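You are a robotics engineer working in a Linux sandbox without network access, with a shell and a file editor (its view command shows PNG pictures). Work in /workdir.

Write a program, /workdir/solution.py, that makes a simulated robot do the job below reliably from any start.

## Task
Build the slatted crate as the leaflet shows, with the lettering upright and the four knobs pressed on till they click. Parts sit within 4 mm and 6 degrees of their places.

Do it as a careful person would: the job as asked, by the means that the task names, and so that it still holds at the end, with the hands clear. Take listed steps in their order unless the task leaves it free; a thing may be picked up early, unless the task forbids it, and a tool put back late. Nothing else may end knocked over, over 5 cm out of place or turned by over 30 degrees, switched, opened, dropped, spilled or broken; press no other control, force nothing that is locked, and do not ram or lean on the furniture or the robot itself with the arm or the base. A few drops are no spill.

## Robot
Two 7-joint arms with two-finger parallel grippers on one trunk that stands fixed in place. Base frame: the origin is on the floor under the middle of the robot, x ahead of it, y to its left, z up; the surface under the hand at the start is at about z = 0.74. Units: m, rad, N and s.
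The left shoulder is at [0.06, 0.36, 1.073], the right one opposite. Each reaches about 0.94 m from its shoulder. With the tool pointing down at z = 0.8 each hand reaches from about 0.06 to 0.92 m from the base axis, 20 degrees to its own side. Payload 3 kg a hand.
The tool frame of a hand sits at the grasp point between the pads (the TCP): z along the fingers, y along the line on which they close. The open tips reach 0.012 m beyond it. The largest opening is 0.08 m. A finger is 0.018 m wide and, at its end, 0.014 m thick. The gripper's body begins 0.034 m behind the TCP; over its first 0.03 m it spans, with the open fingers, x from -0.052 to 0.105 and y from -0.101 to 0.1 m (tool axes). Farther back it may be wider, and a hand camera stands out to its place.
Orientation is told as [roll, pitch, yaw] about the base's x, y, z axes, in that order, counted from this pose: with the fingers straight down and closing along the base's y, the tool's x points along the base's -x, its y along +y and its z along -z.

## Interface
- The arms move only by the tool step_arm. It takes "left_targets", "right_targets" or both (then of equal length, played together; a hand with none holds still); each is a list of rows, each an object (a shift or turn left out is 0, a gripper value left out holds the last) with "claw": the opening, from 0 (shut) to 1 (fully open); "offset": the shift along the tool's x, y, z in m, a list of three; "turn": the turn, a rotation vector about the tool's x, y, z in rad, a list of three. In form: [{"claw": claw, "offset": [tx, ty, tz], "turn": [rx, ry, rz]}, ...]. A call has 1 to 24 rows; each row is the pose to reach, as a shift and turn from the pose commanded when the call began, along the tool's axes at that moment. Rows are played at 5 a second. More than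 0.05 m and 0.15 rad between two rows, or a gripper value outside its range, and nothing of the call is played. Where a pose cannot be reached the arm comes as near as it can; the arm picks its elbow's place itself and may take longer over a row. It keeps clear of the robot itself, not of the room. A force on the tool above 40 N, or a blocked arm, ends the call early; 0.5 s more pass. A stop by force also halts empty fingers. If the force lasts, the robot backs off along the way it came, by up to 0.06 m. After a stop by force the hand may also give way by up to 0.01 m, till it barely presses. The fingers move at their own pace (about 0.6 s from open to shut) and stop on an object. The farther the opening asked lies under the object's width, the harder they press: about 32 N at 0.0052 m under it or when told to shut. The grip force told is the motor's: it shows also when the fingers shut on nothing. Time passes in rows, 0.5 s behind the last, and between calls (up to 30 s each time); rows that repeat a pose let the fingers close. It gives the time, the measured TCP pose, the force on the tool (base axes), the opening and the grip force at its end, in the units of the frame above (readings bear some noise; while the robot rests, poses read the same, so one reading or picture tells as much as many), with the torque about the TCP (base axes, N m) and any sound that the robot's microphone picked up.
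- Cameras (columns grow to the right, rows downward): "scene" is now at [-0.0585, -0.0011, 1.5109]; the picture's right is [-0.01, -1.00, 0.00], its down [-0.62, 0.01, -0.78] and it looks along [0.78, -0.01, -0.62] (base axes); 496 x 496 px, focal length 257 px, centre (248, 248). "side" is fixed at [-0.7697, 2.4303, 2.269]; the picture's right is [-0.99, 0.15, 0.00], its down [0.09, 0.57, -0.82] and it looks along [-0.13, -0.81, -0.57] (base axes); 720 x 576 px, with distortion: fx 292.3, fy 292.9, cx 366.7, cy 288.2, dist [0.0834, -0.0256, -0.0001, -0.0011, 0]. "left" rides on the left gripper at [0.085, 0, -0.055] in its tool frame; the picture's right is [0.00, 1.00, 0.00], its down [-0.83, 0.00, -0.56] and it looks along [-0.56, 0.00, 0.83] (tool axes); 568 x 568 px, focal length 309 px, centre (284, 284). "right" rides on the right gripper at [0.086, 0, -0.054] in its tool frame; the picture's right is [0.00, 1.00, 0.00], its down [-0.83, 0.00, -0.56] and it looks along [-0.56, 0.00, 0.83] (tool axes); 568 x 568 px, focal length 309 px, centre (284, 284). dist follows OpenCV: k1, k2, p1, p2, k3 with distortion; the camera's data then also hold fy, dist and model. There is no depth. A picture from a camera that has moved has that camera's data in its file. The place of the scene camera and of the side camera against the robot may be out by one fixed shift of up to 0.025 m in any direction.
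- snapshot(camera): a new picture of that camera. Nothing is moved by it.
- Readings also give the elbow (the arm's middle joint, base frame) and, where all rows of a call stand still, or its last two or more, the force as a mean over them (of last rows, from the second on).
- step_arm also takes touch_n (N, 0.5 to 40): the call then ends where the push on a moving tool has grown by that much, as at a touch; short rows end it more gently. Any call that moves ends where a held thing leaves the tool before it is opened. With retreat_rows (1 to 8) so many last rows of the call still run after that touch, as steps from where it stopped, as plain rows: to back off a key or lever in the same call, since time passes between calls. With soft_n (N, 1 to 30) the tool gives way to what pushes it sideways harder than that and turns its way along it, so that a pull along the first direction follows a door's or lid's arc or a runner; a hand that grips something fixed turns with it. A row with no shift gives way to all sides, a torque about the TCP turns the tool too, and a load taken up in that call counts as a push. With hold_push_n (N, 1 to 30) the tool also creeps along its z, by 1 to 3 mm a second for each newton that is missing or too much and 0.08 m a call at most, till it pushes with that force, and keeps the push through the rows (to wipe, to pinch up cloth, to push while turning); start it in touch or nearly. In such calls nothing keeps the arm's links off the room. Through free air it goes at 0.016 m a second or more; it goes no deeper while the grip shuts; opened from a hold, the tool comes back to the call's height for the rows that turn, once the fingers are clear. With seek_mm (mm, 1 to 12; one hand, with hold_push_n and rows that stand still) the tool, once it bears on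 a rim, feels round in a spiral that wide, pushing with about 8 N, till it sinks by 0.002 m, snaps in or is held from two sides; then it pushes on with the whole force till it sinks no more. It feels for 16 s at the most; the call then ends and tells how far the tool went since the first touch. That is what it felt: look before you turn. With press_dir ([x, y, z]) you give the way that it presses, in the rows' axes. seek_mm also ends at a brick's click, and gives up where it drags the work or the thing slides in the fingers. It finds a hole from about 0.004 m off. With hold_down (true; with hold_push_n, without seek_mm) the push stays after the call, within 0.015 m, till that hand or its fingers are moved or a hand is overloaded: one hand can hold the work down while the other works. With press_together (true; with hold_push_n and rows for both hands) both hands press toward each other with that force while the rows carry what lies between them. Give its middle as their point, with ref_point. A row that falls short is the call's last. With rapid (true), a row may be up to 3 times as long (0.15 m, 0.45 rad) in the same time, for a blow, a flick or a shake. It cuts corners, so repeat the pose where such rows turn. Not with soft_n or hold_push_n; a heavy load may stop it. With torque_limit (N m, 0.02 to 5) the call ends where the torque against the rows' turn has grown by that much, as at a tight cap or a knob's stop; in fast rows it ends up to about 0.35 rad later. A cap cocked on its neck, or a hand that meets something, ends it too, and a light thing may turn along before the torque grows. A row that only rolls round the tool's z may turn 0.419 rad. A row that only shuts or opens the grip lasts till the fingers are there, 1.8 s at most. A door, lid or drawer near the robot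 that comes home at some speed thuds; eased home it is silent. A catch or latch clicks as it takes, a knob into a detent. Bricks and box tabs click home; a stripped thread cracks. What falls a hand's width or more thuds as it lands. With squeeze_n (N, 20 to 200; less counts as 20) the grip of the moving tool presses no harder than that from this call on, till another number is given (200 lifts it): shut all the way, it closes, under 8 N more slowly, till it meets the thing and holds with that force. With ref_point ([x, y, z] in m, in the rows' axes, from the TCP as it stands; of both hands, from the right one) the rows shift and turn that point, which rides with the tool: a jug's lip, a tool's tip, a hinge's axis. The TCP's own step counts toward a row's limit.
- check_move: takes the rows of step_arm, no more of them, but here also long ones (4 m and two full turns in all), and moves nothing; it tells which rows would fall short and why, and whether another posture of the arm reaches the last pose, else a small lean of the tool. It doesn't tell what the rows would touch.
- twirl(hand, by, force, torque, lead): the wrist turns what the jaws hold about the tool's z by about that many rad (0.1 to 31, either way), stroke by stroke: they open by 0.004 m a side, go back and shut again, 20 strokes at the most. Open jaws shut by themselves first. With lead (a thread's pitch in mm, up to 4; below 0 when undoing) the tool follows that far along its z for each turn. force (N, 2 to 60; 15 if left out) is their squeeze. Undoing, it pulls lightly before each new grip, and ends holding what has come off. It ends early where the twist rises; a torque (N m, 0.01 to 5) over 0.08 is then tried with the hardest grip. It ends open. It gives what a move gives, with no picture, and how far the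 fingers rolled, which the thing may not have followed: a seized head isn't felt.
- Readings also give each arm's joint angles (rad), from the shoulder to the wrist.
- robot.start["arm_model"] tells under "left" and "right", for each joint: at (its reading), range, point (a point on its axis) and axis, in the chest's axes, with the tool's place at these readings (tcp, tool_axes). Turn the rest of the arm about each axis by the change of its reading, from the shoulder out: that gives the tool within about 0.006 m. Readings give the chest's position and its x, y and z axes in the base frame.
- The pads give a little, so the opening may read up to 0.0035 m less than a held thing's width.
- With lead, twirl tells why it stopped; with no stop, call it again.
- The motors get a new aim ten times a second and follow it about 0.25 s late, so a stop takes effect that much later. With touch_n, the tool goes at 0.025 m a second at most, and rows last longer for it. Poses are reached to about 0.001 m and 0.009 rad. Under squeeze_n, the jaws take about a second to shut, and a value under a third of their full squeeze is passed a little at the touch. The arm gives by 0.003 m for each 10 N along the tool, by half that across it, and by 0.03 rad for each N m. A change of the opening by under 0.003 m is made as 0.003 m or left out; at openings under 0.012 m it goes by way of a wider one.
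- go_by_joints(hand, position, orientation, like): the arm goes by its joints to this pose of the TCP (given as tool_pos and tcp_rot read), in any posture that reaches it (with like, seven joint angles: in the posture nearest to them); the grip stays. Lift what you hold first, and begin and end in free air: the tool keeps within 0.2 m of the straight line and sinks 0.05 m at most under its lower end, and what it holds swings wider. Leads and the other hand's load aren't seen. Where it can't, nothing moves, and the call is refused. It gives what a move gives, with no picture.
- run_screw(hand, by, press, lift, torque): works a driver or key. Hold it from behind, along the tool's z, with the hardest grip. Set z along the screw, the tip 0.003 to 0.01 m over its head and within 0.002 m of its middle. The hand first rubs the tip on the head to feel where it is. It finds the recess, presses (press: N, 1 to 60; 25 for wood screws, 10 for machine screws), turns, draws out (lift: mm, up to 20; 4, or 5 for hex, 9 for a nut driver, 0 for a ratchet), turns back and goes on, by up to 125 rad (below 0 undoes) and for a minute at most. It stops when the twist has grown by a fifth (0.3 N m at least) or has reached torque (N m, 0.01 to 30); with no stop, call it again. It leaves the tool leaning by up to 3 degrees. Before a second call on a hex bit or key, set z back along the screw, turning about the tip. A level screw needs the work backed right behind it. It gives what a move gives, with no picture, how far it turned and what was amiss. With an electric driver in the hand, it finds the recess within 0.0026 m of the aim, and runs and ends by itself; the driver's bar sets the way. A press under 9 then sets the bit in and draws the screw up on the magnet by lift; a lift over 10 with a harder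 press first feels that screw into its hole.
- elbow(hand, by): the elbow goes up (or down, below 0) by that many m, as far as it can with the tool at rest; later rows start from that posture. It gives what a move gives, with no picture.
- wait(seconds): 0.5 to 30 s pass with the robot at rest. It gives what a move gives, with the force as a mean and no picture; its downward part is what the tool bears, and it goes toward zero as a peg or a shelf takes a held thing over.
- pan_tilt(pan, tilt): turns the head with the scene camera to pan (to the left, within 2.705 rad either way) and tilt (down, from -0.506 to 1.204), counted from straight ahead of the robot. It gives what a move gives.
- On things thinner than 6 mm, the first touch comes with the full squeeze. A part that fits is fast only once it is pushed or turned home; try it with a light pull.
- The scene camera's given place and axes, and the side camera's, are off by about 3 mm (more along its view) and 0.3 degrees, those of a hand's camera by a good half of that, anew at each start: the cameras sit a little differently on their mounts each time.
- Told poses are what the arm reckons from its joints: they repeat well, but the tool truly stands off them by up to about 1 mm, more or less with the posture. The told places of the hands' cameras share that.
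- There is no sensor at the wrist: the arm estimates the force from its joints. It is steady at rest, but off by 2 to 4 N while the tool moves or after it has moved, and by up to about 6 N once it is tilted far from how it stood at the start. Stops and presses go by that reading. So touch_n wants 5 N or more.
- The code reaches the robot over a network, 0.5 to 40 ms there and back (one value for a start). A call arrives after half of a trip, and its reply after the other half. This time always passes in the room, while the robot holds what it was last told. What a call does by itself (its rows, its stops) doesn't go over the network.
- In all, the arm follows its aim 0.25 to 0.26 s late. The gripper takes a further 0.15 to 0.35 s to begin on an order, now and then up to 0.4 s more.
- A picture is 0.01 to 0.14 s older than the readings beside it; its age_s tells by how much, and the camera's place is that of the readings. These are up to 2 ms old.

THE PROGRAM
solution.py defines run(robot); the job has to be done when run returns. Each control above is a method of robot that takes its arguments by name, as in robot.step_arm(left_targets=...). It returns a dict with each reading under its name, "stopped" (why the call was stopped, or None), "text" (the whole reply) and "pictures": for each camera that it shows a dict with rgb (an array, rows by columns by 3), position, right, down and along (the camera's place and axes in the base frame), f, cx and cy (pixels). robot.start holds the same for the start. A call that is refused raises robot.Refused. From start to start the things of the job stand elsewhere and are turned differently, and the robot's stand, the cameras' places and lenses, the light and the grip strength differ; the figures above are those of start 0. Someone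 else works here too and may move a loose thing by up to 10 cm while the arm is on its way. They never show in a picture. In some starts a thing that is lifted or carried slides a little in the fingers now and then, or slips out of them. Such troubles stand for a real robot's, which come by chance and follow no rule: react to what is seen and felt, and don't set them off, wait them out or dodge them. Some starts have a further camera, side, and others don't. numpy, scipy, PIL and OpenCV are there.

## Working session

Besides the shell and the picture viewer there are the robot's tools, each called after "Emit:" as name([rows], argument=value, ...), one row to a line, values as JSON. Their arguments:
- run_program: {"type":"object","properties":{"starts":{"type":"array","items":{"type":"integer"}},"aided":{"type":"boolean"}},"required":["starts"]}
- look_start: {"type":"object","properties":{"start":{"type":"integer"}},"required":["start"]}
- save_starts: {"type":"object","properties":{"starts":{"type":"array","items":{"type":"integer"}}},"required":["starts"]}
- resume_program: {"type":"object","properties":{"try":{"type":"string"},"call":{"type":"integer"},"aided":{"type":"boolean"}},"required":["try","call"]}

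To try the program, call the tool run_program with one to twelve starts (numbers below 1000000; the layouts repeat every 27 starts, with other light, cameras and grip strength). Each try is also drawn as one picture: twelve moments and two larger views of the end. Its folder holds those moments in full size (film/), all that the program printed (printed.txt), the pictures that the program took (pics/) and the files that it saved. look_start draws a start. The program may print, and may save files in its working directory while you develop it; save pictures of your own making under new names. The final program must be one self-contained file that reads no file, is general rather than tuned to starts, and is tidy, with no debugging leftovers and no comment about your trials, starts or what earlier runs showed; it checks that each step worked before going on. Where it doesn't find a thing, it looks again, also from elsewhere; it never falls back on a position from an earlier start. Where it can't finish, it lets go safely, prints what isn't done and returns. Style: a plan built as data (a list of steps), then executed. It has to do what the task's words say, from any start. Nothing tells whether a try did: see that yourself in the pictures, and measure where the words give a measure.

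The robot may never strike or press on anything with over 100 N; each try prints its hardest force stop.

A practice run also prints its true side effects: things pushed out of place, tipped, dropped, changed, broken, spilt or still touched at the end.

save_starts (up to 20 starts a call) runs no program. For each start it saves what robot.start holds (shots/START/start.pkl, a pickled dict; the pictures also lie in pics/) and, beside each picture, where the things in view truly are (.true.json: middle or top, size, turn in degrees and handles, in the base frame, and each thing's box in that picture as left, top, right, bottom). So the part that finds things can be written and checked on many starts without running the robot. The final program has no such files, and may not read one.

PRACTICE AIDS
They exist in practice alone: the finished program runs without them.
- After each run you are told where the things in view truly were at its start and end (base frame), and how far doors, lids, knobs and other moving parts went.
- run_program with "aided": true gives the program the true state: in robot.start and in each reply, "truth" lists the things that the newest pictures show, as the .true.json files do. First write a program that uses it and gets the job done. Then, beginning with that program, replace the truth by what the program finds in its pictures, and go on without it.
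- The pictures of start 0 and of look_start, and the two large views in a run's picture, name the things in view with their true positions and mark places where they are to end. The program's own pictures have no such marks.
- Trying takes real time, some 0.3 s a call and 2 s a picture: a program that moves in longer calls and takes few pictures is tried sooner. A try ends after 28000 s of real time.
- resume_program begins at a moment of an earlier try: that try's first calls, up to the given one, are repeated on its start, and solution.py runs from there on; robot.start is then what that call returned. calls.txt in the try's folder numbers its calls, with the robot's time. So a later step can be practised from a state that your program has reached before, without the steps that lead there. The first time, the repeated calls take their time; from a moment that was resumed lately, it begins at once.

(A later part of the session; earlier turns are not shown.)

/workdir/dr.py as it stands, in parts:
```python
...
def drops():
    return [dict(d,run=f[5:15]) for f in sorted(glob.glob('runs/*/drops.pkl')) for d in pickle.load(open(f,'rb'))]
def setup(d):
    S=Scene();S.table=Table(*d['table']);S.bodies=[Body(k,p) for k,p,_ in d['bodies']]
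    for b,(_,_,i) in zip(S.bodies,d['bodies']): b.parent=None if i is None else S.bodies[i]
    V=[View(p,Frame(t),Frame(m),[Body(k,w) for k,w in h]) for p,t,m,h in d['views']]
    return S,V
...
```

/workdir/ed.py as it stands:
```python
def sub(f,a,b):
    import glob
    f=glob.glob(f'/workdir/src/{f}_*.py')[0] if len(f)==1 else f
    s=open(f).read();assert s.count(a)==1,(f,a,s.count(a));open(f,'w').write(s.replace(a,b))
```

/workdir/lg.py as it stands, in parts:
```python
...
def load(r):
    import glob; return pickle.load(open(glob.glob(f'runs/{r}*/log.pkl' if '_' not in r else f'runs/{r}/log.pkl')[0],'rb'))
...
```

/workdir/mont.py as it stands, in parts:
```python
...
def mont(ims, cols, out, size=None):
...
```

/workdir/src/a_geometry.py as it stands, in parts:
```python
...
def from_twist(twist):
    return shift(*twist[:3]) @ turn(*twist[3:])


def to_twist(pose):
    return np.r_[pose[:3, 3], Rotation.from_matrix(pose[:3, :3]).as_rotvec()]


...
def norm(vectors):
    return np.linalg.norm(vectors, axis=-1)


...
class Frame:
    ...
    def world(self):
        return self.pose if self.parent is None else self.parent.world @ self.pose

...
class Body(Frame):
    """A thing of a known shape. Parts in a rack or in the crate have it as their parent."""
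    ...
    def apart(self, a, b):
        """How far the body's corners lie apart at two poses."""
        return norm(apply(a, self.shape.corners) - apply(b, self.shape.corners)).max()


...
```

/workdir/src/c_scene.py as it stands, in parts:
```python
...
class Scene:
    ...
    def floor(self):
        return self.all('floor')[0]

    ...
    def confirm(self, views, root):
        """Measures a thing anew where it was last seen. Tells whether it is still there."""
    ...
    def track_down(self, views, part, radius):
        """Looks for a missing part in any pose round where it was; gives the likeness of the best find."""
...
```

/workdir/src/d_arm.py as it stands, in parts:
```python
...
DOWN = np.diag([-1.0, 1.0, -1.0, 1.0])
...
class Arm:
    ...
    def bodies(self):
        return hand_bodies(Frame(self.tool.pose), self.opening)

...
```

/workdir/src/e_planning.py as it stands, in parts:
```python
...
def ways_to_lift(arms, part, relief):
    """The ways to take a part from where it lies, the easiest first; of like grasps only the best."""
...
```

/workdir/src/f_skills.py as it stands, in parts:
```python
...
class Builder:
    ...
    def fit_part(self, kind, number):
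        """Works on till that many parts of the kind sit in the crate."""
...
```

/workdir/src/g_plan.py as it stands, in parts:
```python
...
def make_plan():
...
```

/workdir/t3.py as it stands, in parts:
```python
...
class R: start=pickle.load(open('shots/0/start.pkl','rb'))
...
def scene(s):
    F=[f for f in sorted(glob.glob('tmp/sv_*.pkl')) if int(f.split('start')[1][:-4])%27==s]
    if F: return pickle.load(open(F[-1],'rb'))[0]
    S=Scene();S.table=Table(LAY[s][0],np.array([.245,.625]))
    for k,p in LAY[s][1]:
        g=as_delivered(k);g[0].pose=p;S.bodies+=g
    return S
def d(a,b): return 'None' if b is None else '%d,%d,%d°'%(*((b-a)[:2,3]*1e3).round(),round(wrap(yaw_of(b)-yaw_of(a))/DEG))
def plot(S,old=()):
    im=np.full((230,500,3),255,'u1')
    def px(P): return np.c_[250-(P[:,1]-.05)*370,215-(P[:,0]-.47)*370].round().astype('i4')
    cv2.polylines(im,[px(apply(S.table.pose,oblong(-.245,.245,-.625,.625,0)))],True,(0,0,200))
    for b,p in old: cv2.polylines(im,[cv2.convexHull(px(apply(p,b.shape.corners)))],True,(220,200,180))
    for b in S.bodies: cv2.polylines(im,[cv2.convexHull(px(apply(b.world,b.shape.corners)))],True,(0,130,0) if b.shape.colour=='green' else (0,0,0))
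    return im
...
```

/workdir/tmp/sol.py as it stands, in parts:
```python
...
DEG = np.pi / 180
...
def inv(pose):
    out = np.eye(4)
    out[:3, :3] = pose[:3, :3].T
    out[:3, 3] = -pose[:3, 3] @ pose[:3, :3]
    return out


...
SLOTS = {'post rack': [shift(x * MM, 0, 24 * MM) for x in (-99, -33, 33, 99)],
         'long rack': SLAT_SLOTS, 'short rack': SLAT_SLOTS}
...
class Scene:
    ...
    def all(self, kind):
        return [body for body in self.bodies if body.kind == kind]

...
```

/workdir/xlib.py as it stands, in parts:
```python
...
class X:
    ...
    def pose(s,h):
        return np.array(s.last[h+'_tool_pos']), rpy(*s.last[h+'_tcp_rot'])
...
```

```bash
        arm.play([between(begin, goal, share) @ hold for share in shares], touch_n=20)
        thing.pose = thing.levelled(arm.tool.pose @ inv(hold))
        arm.set_fingers(way.grasp.opening)
        self.fly(arm, raised(self.above(arm, arm.aim, WIDE), 0.03), WIDE)
        self.refind(thing, [arm.look(), self.watch(arm.other, thing)] if thing.kind == 'floor' else [arm.look()])
        if thing.apart(thing.pose, goal) > 20 * MM:
            raise Trouble(f'the {thing.kind} did not follow the hand')

    def rake(self, part):
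        """Draws a lying part with the fingertips a little way toward where it can be picked up."""
        relief = self.relief(part)
        stroke = best_stroke(self.arms, part, self.scene.table, relief)
        stroke = unit(stroke) * min(norm(stroke), 0.04)
        way = best_way(self.arms, part, [shift(*stroke) @ part.pose], relief, lift=0, options=fingertips_on(part))
        if not way or not stroke.any():
            return False
        arm, pose = way.arm, shift(*-4 * MM * unit(stroke)) @ self.hover(way)
        arm.move(raised(self.above(arm, pose, 0), -6 * MM), step=0.008)
        arm.move(raised(pose, -6 * MM), step=0.0015, touch_n=TOUCH)
        arm.move(shift(*stroke) @ raised(arm.aim, -2 * MM), step=0.004, touch_n=25)
        part.pose = shift(*stroke) @ part.pose
        arm.move(raised(arm.aim, 0.01), step=0.005)
        self.fly(arm, self.above(arm, shift(*-0.02 * arm.aim[:3, 2]) @ raised(arm.aim, 0.08), WIDE), WIDE)
        self.refind(part, [arm.look()])
        return True

    # ---- what can be done with a part in the hand

    def insert(self, arm, holder, place):
        """Lowers the load into a place of the crate or of a rack; if it meets a rim, measures and tries anew."""
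        part = arm.load
        sinks = SLIDES_HOME.get(part.kind, 0) * (holder.kind == 'floor')
        self.travel(arm, self.above(arm, holder.pose @ place @ arm.hold, arm.opening))
        for nudge in np.vstack([[0, 0], NUDGES]) * 1.5 * MM:
            self.measure_load(arm, [self.watch(arm.other, part), arm.look()][::-1], holder)
            if handiest(arm, arm.hold, arm.grasp.opening, holder.pose @ place, self.relief()) is None:
                raise Trouble(f'the {part.kind} has shifted in the fingers')
            seated = holder.pose @ place @ shift(*nudge) @ arm.hold
            over = self.above(arm, seated, arm.opening)
            try:
                home = self.lower(arm, over, seated)
            except OutOfReach:
                self.park(arm.other)
                home = self.lower(arm, over, seated)
            if home:
                break
            arm.move(over, step=0.01)
        else:
            raise Trouble(f'the {part.kind} does not go into its place')
        self.let_go(arm)
        part.parent, part.pose = holder, raised(place, -sinks)
        self.withdraw(arm)
        if holder.kind == 'floor' and part.kind != 'knob':
            self.check_seat(part, [arm.look(), arm.other.look()])

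    @staticmethod
    def lower(arm, over, seated):
        """Goes down by touch, and presses a knob on till it snaps. Tells whether the load is home."""
        def height():
            return arm.tool.pose[2, 3] - seated[2, 3]

        arm.move(raised(over, -6 * MM), step=0.01)
        arm.heard = ''
        arm.move(raised(seated, -2 * MM), step=0.004, touch_n=TOUCH)
        if arm.load.kind == 'knob' and height() < 6 * MM:
            for depth, force in ((12 * MM, 22), (24 * MM, 34)):
                arm.move(raised(seated, -depth), step=0.0015, touch_n=force)
                if 'snap' in arm.heard or 'click' in arm.heard:
                    return True
        return height() < (0.5 if arm.load.kind == 'knob' else 2) * MM

    def check_seat(self, part, views):
        place = part.pose
        free = {part: slack(2, 2), **{view.tool: BETWEEN_ARMS for view in views}}
        fit(views, self.scene.group(part.parent), free, self.scene.bodies)
        likeness, off = self.scene.likeness(views, [part]), part.apart(place, part.pose)
        part.pose = place
        if likeness < 0.35 or off > 3.5 * MM:
            self.lose(part)
            raise Trouble(f'the {part.kind} is not seen in its place')

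    def set_down(self, arm, pose):
        part = arm.load
        self.travel(arm, self.above(arm, pose @ arm.hold, arm.opening))
        self.measure_load(arm, [arm.look()])
        arm.move(raised(self.above(arm, pose @ arm.hold, arm.opening), -6 * MM), step=0.01)
        arm.move(raised(pose @ arm.hold, -0.5 * MM), step=0.004, touch_n=TOUCH)
        self.let_go(arm)
        part.pose = part.levelled(pose)
        self.withdraw(arm)

    def hand_over(self, giver, pose, grasp):
        taker, part = giver.other, giver.load
        self.travel(giver, pose @ giver.hold)
        self.fly(taker, pose @ grasp.pose @ shift(z=-0.12), grasp.opening)
        taker.move(pose @ grasp.pose @ shift(z=-0.06))
        views = [taker.look(), giver.look()]
        self.measure_load(giver, views, play=slack((8, 2, 8), (12, 10, 1)))
        goal = part.world @ grasp.pose
        taker.move(goal @ shift(z=-0.05))
        try:
            self.close_on(taker, part, grasp, goal)
        except Trouble:
            taker.move(goal @ shift(z=-0.08))
            raise
        taker.carry(part, grasp)
        giver.load = None
        giver.set_fingers(giver.grasp.width + 18 * MM)
        giver.move(giver.aim @ shift(z=-0.09), step=0.012)

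    # ---- choosing what to do: each of these gives an action for a part that is held so, or None

    def berths(self, kind, holder):
        sinks = SLIDES_HOME.get(kind, 0) * (holder.kind == 'floor')
        return [raised(place, sinks) @ spin for place in self.scene.vacant(holder, kind) for spin in spins(kind)]

    def can_fit(self, part, pose):
        """The way, if any, in which the part could go from that pose straight into the crate when its turn comes."""
        earlier = ['floor', *itertools.takewhile(lambda kind: kind != part.kind, PLACES)]
        built = [body for body in finished_crate(self.spot) if body.kind in earlier]
        relief = self.scene.relief([part, *(body for body in self.scene.bodies if body.kind in earlier)], built)
        goals = [self.spot @ place for place in self.berths(part.kind, self.scene.floor)]
        return best_way(self.arms, Body(part.kind, pose), goals, relief)

    def into(self, holder, arm, part, grasp, hold, relief):
        places = self.berths(part.kind, holder)
        best = handiest(arm, hold, grasp.opening, [holder.pose @ place for place in places], relief)
        return None if best is None else partial(self.insert, arm, holder, places[best])

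    def into_crate(self, arm, part, grasp, hold, relief):
        firm = grasp.cost <= FIRM and hold[2, 2] < -np.cos(42 * DEG)
        return self.into(self.scene.floor, arm, part, grasp, hold, relief) if firm else None

    def into_rack(self, arm, part, grasp, hold, relief):
        racks = self.scene.racks_for(part.kind)
        return self.into(racks[0], arm, part, grasp, hold, relief) if racks else None

    def onto_table(self, arm, part, grasp, hold, relief, upright=True):
        if upright and (part.kind not in LOOSE or hold[2, 2] > -0.3):
            return None
        reserved = finished_crate(self.spot) + [Body('floor', pose) for pose in sweep(self.scene.floor.pose, self.spot)]
        poses = resting_poses(arm, part, hold, upright, self.scene.table, self.scene.relief([part], reserved))
        roomy = (pose for pose in poses[:400] if cramp(arm, pose @ hold, grasp.opening, relief, 1) < np.inf)
        for pose in itertools.islice(roomy, 40):
            way = upright and self.can_fit(part, part.levelled(pose))
            if not upright or (way and way.cost < FIRM):
                return partial(self.set_down, arm, pose)
        return None

    def onto_side(self, *how):
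        return self.onto_table(*how, upright=False)

    def to_other_hand(self, giver, part, own, hold, relief):
        if part.kind == 'knob':
            return None
        bulk = cKDTree(apply(hold, np.vstack(hand_points(own.width + 18 * MM))))
        options = sorted((grasp for grasp in grasps(part.kind)[::2] if np.isinf(bulk.query(
            apply(grasp.pose, np.vstack(hand_points(grasp.opening))[::5]), distance_upper_bound=HAND_GAP)[0]).all()),
            key=lambda grasp: grasp.cost)
        for then, grasp in itertools.product((self.into_crate, self.into_rack, self.onto_table), options[:40]):
            pose = meeting_pose(giver, hold, grasp)
            if pose is not None and then(giver.other, part, grasp, grasp.held, relief):
                return partial(self.hand_over, giver, pose, grasp)
        return None

    def pass_on(self, arm, choices):
        """Does the first of the choices that is possible with the hand's load."""
        relief = self.relief()
        for choice in choices:
            action = choice(arm, arm.load, arm.grasp, arm.hold, relief)
            if action:
                return action()
        raise Trouble(f'there is no place for the {arm.load.kind}')

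    def pick_for(self, part, choices):
        """Picks a part up so that one of the choices is possible. Tells whether there was such a way."""
        relief = self.relief(part)
        ways = list(itertools.islice(ways_to_lift(self.arms, part, relief), 150))
        for choice, way in itertools.product(choices, ways):
            if choice(way.arm, part, way.grasp, way.grasp.held, relief):
                self.pick_up(way)
                return True
        return False

    def fetch(self, parts, detours):
        """Picks up one of these like parts, if possible so that it can go straight into the crate."""
        scene, kind = self.scene, parts[0].kind
        for rack in {part.parent for part in parts} - {None}:
            self.slide(rack, rack_spot(scene, self.arms, rack, self.homes[rack]))
        goals = [scene.floor.pose @ place for place in self.berths(kind, scene.floor)]
        ways = [way for way in (best_way(self.arms, part, goals, self.relief(part)) for part in parts
                                if part.world[2, 2] > np.cos(20 * DEG)) if way]
        if ways:
            racked = [way for way in ways if 'slat' in kind and way.part.parent]
            self.pick_up(max(racked, key=lambda way: norm(way.part.middle - way.arm.shoulder), default=cheapest(ways)))
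            return True
        return (any(self.pick_for(part, detours) for part in parts)
                or any(self.rake(part) for part in parts if not part.parent))

    # ---- the steps

    def survey(self):
        views = self.look_around()
        self.scene = scene = Scene()
        scene.table = Overview(views).table()
        for kind in FIXTURES + LOOSE:
            if not scene.discover(views, kind) and kind in FIXTURES:
                raise Trouble(f'the {kind} is not to be seen')
            if kind == 'floor':
                scene.calibrate(views)
        scene.calibrate(views)
        self.homes = {body: body.pose for body in scene.bodies}

    def make_room(self):
        """Chooses the crate's spot, and moves the parts that lie in its way or that it would hem in."""
        floor = self.scene.floor
        self.spot = work_spot(self.scene, self.arms)
        track = Relief([Body('floor', pose) for pose in sweep(floor.pose, self.spot)], None)

        def take_next():
            for part in self.scene.loose():
                in_track = track.gap(part.skin, 15 * MM) < -CLEAR
                way = self.can_fit(part, part.pose)
                hemmed = track.gap(part.skin, 0.12) < -CLEAR and (not way or way.cost > FIRM)
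                if (in_track or hemmed) and self.pick_for(part, [self.onto_table] + [self.onto_side] * int(in_track)):
                    return True
            return False

        for _ in range(MOVES):
            if not (self.loaded or take_next()):
                return
            self.pass_on(self.loaded, [self.onto_table, self.onto_side])

    def pull_crate(self):
        self.make_room()
        self.slide(self.scene.floor, self.spot)
        self.spot = self.scene.floor.pose

    def fit_part(self, kind, number):
        """Works on till that many parts of the kind sit in the crate."""
        scene = self.scene
        detours = [self.into_rack, self.onto_table, self.to_other_hand, self.onto_side]
        for _ in range(MOVES):
            spare = [part for part in scene.all(kind) if part.parent is not scene.floor]
            loose = [part for part in spare if not part.parent]
            racked = [part for part in spare if part.parent]
            if len(scene.all(kind)) - len(spare) >= number:
                return
            if self.loaded:
                self.pass_on(self.loaded, [self.into_crate] + detours)
            elif not spare:
                if not self.search(Body(kind, scene.table.pose)):
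                    raise Trouble(f'no {kind} is to be seen')
            elif not any(self.fetch(parts, detours) for parts in (loose, racked) if parts):
                raise Trouble(f'no {kind} is within reach')
        raise Trouble(f'the {kind} is not in its place yet')

    def finish(self):
        for arm in self.arms:
            self.park(arm)

    def recover(self):
        """After a trouble: lifts the hands clear and looks for what has gone missing."""
        for arm in self.arms:
            if arm.load and arm.opening < 0.45 * arm.grasp.width:
                self.lose(arm.load)
                arm.load = None
                arm.set_fingers(arm.grasp.opening)
            self.withdraw(arm)
        while self.missing:
            self.search(self.missing.pop())

    def give_up(self):
        """Sets down what a hand holds and takes the hands away."""
        with suppress(Trouble):
            if self.loaded:
                self.pass_on(self.loaded, [self.into_rack, self.onto_table, self.onto_side])
        with suppress(Trouble):
            if self.loaded:
                self.loaded.move(at_height(self.loaded.aim, TABLE_Z), step=0.005, touch_n=TOUCH)
                self.let_go(self.loaded)
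        for arm in self.arms:
            with suppress(Trouble):
                self.park(arm)
E
cat > src/g_plan.py <<'E'


# ---------------------------------------------------------------- the plan

Step = namedtuple('Step', 'title action arguments', defaults=[()])
ATTEMPTS = 6


def make_plan():
    fitting = [Step(f'fit {kind} {number}', Builder.fit_part, (kind, number))
               for kind, places in PLACES.items() for number in range(1, len(places) + 1)]
    return [Step('find the parts', Builder.survey),
            Step('make room for the crate', Builder.make_room),
            fitting[0],
            Step('pull the crate within reach', Builder.pull_crate),
            *fitting[1:],
            Step('take the hands away', Builder.finish)]


def carry_out(builder, step):
    """Tells whether the step worked, at once or after recovering from troubles."""
    for attempt in range(ATTEMPTS):
        try:
            if attempt:
                builder.recover()
            step.action(builder, *step.arguments)
            return True
        except Trouble as trouble:
            print(f'{step.title}: {trouble}')
    return False


def run(robot):
    builder, plan = Builder(robot), make_plan()
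    for index, step in enumerate(plan):
        if not carry_out(builder, step):
            builder.give_up()
            print('Not done:', ', '.join(step.title for step in plan[index:-1]))
            return
    print('The crate is built.')
E
python - <<'E'
import sys;sys.path.insert(0,'/workdir')
from ed import sub
sub('a',"from functools import lru_cache","from functools import lru_cache, partial")
sub('d','''    def note(self, reply):''','''    def order(self, control, **arguments):
        try:
            return getattr(self.robot, control)(**arguments)
        except self.robot.Refused as refusal:
            raise OutOfReach(f'{control} was refused: {refusal}') from refusal

    def note(self, reply):''')
sub('d',"self.robot.step_arm(**{","self.order('step_arm', **{")
sub('d',"""self.note(self.robot.go_by_joints(hand=self.name, position=self.aim[:3, 3].tolist(),
                                          orientation""","""self.note(self.order('go_by_joints', hand=self.name, position=self.aim[:3, 3].tolist(),
                             orientation""")
sub('d',"self.robot.snapshot(camera=self.name)","self.order('snapshot', camera=self.name)")
E
cat t3.py
```

```text
from load import *
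LAY=pickle.load(open('tmp/layouts.pkl','rb'))
class R: start=pickle.load(open('shots/0/start.pkl','rb'))
arms=[Arm(R,'left'),Arm(R,'right')]
def scene(s):
    F=[f for f in sorted(glob.glob('tmp/sv_*.pkl')) if int(f.split('start')[1][:-4])%27==s]
    if F: return pickle.load(open(F[-1],'rb'))[0]
    S=Scene();S.table=Table(LAY[s][0],np.array([.245,.625]))
    for k,p in LAY[s][1]:
        g=as_delivered(k);g[0].pose=p;S.bodies+=g
    return S
def d(a,b): return 'None' if b is None else '%d,%d,%d°'%(*((b-a)[:2,3]*1e3).round(),round(wrap(yaw_of(b)-yaw_of(a))/DEG))
def plot(S,old=()):
    im=np.full((230,500,3),255,'u1')
    def px(P): return np.c_[250-(P[:,1]-.05)*370,215-(P[:,0]-.47)*370].round().astype('i4')
    cv2.polylines(im,[px(apply(S.table.pose,oblong(-.245,.245,-.625,.625,0)))],True,(0,0,200))
    for b,p in old: cv2.polylines(im,[cv2.convexHull(px(apply(p,b.shape.corners)))],True,(220,200,180))
    for b in S.bodies: cv2.polylines(im,[cv2.convexHull(px(apply(b.world,b.shape.corners)))],True,(0,130,0) if b.shape.colour=='green' else (0,0,0))
    return im
if __name__=='__main__':
  ims=[]
  for s in range(27):
    S=scene(s);t=time.time();f=S.all('floor')[0];old=[(b,b.pose) for b in S.bodies if b.parent is None]
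    g=work_spot(S,arms);o=[d(f.pose,g)]
    if g is not None: f.pose=g
    for k in('post rack','long rack','short rack'):
        r=S.all(k)[0];g=rack_spot(S,arms,r,r.pose);o.append(d(r.pose,g));r.pose=g
        o.append(' '.join('%.1f'%(w.cost if w else 99) for w in [best_way(arms,p,[hand_pose(.6,.4*np.sign(r.pose[1,3]),.95)@DOWN@q for q in spins('knob')],S.relief([p]),99) for p in S.group(r)[1:]]))
    print(s,' | '.join(o),'t%.0f'%(time.time()-t));im=plot(S,old);cv2.putText(im,str(s),(5,20),0,.7,(255,0,0),2);ims.append(im)
  mont(ims,4,'tmp/a.png')
```

```bash
cd /workdir && cat > t4.py <<'E'
# planning dry run with an ideal robot and no pictures
from t3 import *
import traceback,os
class Mock:
    class Refused(Exception): pass
    def __init__(s):
        s.start=R.start;s.state=dict(R.start);s.n=0;s.rows=0
    def step_arm(s,**k):
        s.n+=1
        for a in s.B.arms:
            rows=k.get(a.name+'_targets')
            if not rows: continue
            s.rows+=len(rows);prev=np.eye(4)
            for r in rows:
                P=from_twist(np.r_[r['offset'],r['turn']]);dd=to_twist(inv(prev)@P);prev=P
                assert norm(dd[:3])<0.05 and norm(dd[3:])<0.15,dd
            P=a.aim@P
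            s.state[a.name+'_tool_pos']=P[:3,3];s.state[a.name+'_tcp_rot']=Rotation.from_matrix((P@DOWN)[:3,:3]).as_euler('xyz')
            if 'claw' in r: s.state[a.name+'_grip_width']=r['claw']*.08 or s.w
        s.state['heard']='snap';return s.state
def ab(k): return ''.join(x[0] for x in k.split())
def mock(o,verbose):
    M=Mock();B=M.B=Builder(M);M.w=0
    Builder.refind=Builder.check=Builder.measure_load=Builder.check_seat=Builder.search=lambda *a,**k:None;Arm.look=lambda s:None
    def wrap_(name,f):
        g=getattr(B,name)
        def h(*a): f(*a);return g(*a)
        setattr(B,name,h)
    wrap_('take_hold',lambda w:(w.cost>2.2 or verbose) and o.append('%s:%s%.1f/%.1f'%(ab(w.part.kind),w.arm.name[0],w.grasp.cost,w.cost)))
    wrap_('close_on',lambda a,p,g,q:setattr(M,'w',g.width))
    wrap_('slide',lambda t,g:t.apart(t.pose,g)>.008 and o.append('[%s %s]'%(t.kind[0],d(B.homes[t],g))))
    wrap_('set_down',lambda a,p:o.append('>%s%s'%(ab(a.load.kind),'' if p[2,2]>.99 else '%.0f°'%(np.arccos(p[2,2])/DEG))))
    wrap_('insert',lambda a,h,p:(h.kind!='floor' or verbose) and o.append('>'+h.kind))
    wrap_('hand_over',lambda a,p,g:o.append('HO%.1f'%g.cost))
    rk=B.rake
    def rake(p):
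        M.w=0;a=p.pose;r=rk(p);o.append('rake(%s)'%d(a,p.pose)[:-3]);return r
    B.rake=rake
    return M,B
def dry(s,verbose=False):
    o=[];M,B=mock(o,verbose)
    def survey(self):
        self.scene=scene(s);self.homes={b:b.pose for b in self.scene.bodies}
    Builder.survey=survey
    t=time.time()
    try:
        for st in make_plan(): getattr(B,st.action.__name__)(*st.arguments)
    except Trouble as e: o.append('FAIL %s: %s'%(st.title,e) if 'seen' not in str(e) else '-'); verbose and traceback.print_exc()
    print(s,*o,'|',M.n,'t%d'%(time.time()-t),flush=True)
    return B
def drop(n):
    import dr
    D=dr.drops()[n];S,V=dr.setup(D);b=Body(D['kind'],D['last']);f=f'tmp/found{n}.pkl'
    if not os.path.exists(f):
        for x in S.bodies:
            if x.kind in(*SLOTS,'floor') and norm(x.middle-b.middle)<.22: S.confirm(V,x)
        L=S.track_down(V,b,.15);S.bodies.append(b);pickle.dump((S,L),open(f,'wb'))
    S,L=pickle.load(open(f,'rb'));b=S.bodies[-1];o=[ab(b.kind),'L%.2f'%L,b.world[2,:3].round(1),b.parent and b.parent.kind];M,B=mock(o,True)
    S.bodies=[x for x in S.bodies if x is b or x.kind!=b.kind or x.parent]
    B.scene=S;B.homes={b:b.pose for b in S.bodies};B.spot=S.floor.pose;t=time.time()
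    try: B.fit_part(b.kind,1+sum(x.parent is S.floor for x in S.all(b.kind)))
    except Trouble as e: o.append('FAIL %s'%e)
    print(n,*o,'OK' if b.parent is S.floor else 'NOT','t%d'%(time.time()-t),flush=True)
if __name__=='__main__':
    if sys.argv[1]=='d':
        for s in map(int,sys.argv[2:]): drop(s)
    else:
        for s in map(int,sys.argv[1:]): dry(s,len(sys.argv)==2)
E
cat > dryd.sh <<'E'
cd /workdir; export OMP_NUM_THREADS=1 OPENBLAS_NUM_THREADS=1; python t4.py d $(seq 0 2 35) > tmp/o1 2>&1 & sleep 2; python t4.py d $(seq 1 2 35) > tmp/o2 2>&1; wait; cat tmp/o1 tmp/o2 | sort -n -s
E
sh dryd.sh
```

```text
0 p L0.81 [0. 0. 1.] post rack p:r0.0/0.0 >floor OK t0
1 lps L0.97 [-0.   0.5  0.9] None rake(-13,-9) lps:l3.5/4.2 >long rack lps:l0.4/0.4 >floor OK t1
2 sps L0.94 [0. 1. 0.] None sps:l0.1/0.5 HO0.8 >floor OK t0
3 k L0.69 [ 1.  0. -0.] None rake(1,16) k:r0.0/0.1 >k90° k:r0.5/0.5 >k90° k:r0.5/0.5 >k90° k:r0.5/0.5 >k90° k:r0.5/0.5 >k90° k:r0.5/0.5 FAIL the knob is not in its place yet NOT t2
4 b L0.79 [ 0. -0.  1.] None b:r0.2/0.2 >floor OK t0
5 p L0.78 [1. 0. 0.] None p:r0.6/0.6 HO0.0 >floor OK t0
6 lgs L0.79 [-0.1 -0.9  0.4] None lgs:l3.4/3.7 HO1.2 >floor OK t1
7 k L0.75 [1.  0.  0.1] None k:r4.4/5.6 >k90° k:r0.0/0.0 >k90° k:r0.0/0.0 >k90° k:r0.0/0.0 >k90° k:r0.0/0.0 >k90° k:r0.0/0.0 >k90° FAIL the knob is not in its place yet NOT t2
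8 sgs L0.96 [ 0.2 -1.   0.2] None sgs:l0.4/1.0 HO1.6 >floor OK t0
9 b L0.82 [-0.  0.  1.] None rake(0,0) FAIL no bar is within reach NOT t4
10 k L0.75 [ 1. -0.  0.] None k:r1.2/1.3 >k16° k:r0.0/0.0 >floor OK t0
11 lps L0.71 [ 0.1 -0.   1. ] None lps:r0.0/2.3 >floor OK t0
12 p L0.87 [-1. -0.  0.] None rake(0,0) p:r0.0/0.0 >floor NOT t0
13 lps L0.96 [0. 0. 1.] long rack lps:l0.4/0.4 >floor OK t0
14 sps L0.67 [0.  1.  0.1] None rake(-9,39) rake(0,0) sps:l0.2/0.3 >floor NOT t27
15 k L0.88 [ 0.  0. -1.] None k:r1.6/1.6 >k106° k:r3.5/4.0 >k17° k:r0.0/0.0 >floor OK t1
16 b L0.78 [0. 0. 1.] None b:r1.7/2.8 >floor OK t0
17 p L0.94 [-0.  1.  0.] None rake(0,0) FAIL no post is within reach NOT t0
18 lgs L0.79 [0. 1. 0.] None lgs:l0.2/0.2 HO0.7 >floor OK t0
19 k L0.65 [ 1.  -0.  -0.1] None rake(10,-30) k:r0.2/0.2 >k90° k:r0.0/0.0 >k90° k:r0.0/0.0 >k90° k:r0.0/0.0 >k90° k:r0.0/0.0 >k90° k:r0.0/0.0 FAIL the knob is not in its place yet NOT t2
20 sgs L0.95 [ 0. -1.  0.] None sgs:l3.3/4.4 HO2.4 >floor OK t0
21 b L0.72 [ 0. -0.  1.] None b:r0.0/0.1 >floor OK t0
22 k L0.64 [ 0. -0. -1.] None rake(-16,-3) rake(3,-16) rake(-3,16) rake(3,-16) rake(-3,16) rake(3,-16) rake(-3,16) rake(3,-16) rake(-3,16) rake(3,-16) rake(-3,16) rake(3,-16) FAIL the knob is not in its place yet NOT t56
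23 lps L0.90 [0. 0. 1.] long rack lps:l0.0/0.0 >floor OK t0
24 p L0.85 [ 0. -1. -0.] None rake(0,0) p:r0.0/0.0 >floor NOT t1
25 lps L0.94 [0.  0.9 0.3] None rake(4,40) lps:l2.0/3.4 HO0.6 >floor OK t5
26 sps L0.83 [-0.  1.  0.] None sps:l1.2/2.3 >sps90° sps:l0.5/0.5 HO0.7 >floor OK t1
27 k L0.72 [ 0. -0.  1.] None k:l0.0/0.0 >floor OK t0
28 b L0.88 [ 0. -0.  1.] None b:r0.4/0.5 >floor OK t0
29 p L0.89 [1. 0. 0.] None rake(0,0) FAIL no post is within reach NOT t1
30 lgs L0.83 [ 0.  -0.4  0.9] None lgs:l4.4/5.0 >long rack lgs:l0.4/0.4 >floor OK t0
31 k L0.72 [ 1. -0.  0.] None rake(-16,2) k:r0.4/0.4 >k90° k:r3.9/4.9 >k17° k:r0.0/0.0 >floor OK t1
32 sgs L0.93 [ 0. -0.  1.] short rack sgs:l1.2/1.7 >floor OK t0
33 b L0.60 [-0.  0.  1.] None b:r0.0/0.1 >floor OK t0
34 k L0.71 [ 0.1 -0.   1. ] None k:l0.0/0.0 >floor OK t0
35 lps L0.83 [-0.  -0.9  0.3] None lps:l5.4/6.5 HO0.6 >floor OK t0
```

```bash
cd /workdir && python - <<'E'
from ed import sub
sub('f',"ways = list(itertools.islice(ways_to_lift(self.arms, part, relief), 150))","ways = list(ways_to_lift(self.arms, part, relief))")
sub('/workdir/t4.py',"    try: B.fit_part(b.kind,1+sum(x.parent is S.floor for x in S.all(b.kind)))\n","    try:\n        while b.parent is not S.floor: B.fit_part(b.kind,1+sum(x.parent is S.floor for x in S.all(b.kind)))\n")
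E
python t4.py d 3 7 12 14 19 24 2>&1 | cut -c1-200; python - <<'E'
from t3 import *
ims=[]
for n in (9,12,17,22,29,14):
    S,L=pickle.load(open(f'tmp/found{n}.pkl','rb'));b=S.bodies[-1];print(n,b.middle,b.pose[2].round(2))
    im=cv2.resize(plot(S),None,fx=1.5,fy=1.5);cv2.putText(im,str(n),(5,20),0,.7,(255,0,0),2);ims.append(im)
mont(ims,2,'tmp/a.png')
E
```

```text
3 k L0.69 [ 1.  0. -0.] None rake(1,16) k:r0.0/0.1 >k90° k:r0.5/0.5 >k90° k:r0.5/0.5 >k90° k:r0.5/0.5 >k90° k:r0.5/0.5 >k90° k:r0.5/0.5 FAIL the knob is not in its place yet NOT t2
7 k L0.75 [1.  0.  0.1] None k:r4.4/5.6 >k90° k:r0.0/0.0 >k90° k:r0.0/0.0 >k90° k:r0.0/0.0 >k90° k:r0.0/0.0 >k90° k:r0.0/0.0 >k90° FAIL the knob is not in its place yet NOT t2
12 p L0.87 [-1. -0.  0.] None rake(0,0) p:r0.0/0.0 >floor rake(0,0) FAIL no post is within reach NOT t0
14 sps L0.67 [0.  1.  0.1] None rake(-9,39) rake(0,0) sps:l0.2/0.3 >floor rake(0,0) FAIL no short plain slat is within reach NOT t29
19 k L0.65 [ 1.  -0.  -0.1] None rake(10,-30) k:r0.2/0.2 >k90° k:r0.0/0.0 >k90° k:r0.0/0.0 >k90° k:r0.0/0.0 >k90° k:r0.0/0.0 >k90° k:r0.0/0.0 FAIL the knob is not in its place yet NOT t2
24 p L0.85 [ 0. -1. -0.] None rake(0,0) p:r0.0/0.0 >floor rake(0,0) FAIL no post is within reach NOT t2
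9 [ 0.68 -0.09  0.75] [-0.    0.02  1.    0.75]
12 [ 0.81 -0.03  0.75] [-1.   -0.01  0.    0.75]
17 [ 0.81 -0.03  0.75] [-0.01  1.    0.    0.75]
22 [ 0.57 -0.07  0.75] [ 0.05 -0.   -1.    0.75]
29 [ 0.78 -0.11  0.75] [1.   0.01 0.   0.75]
14 [0.63 0.07 0.76] [0.02 1.   0.08 0.76]
```

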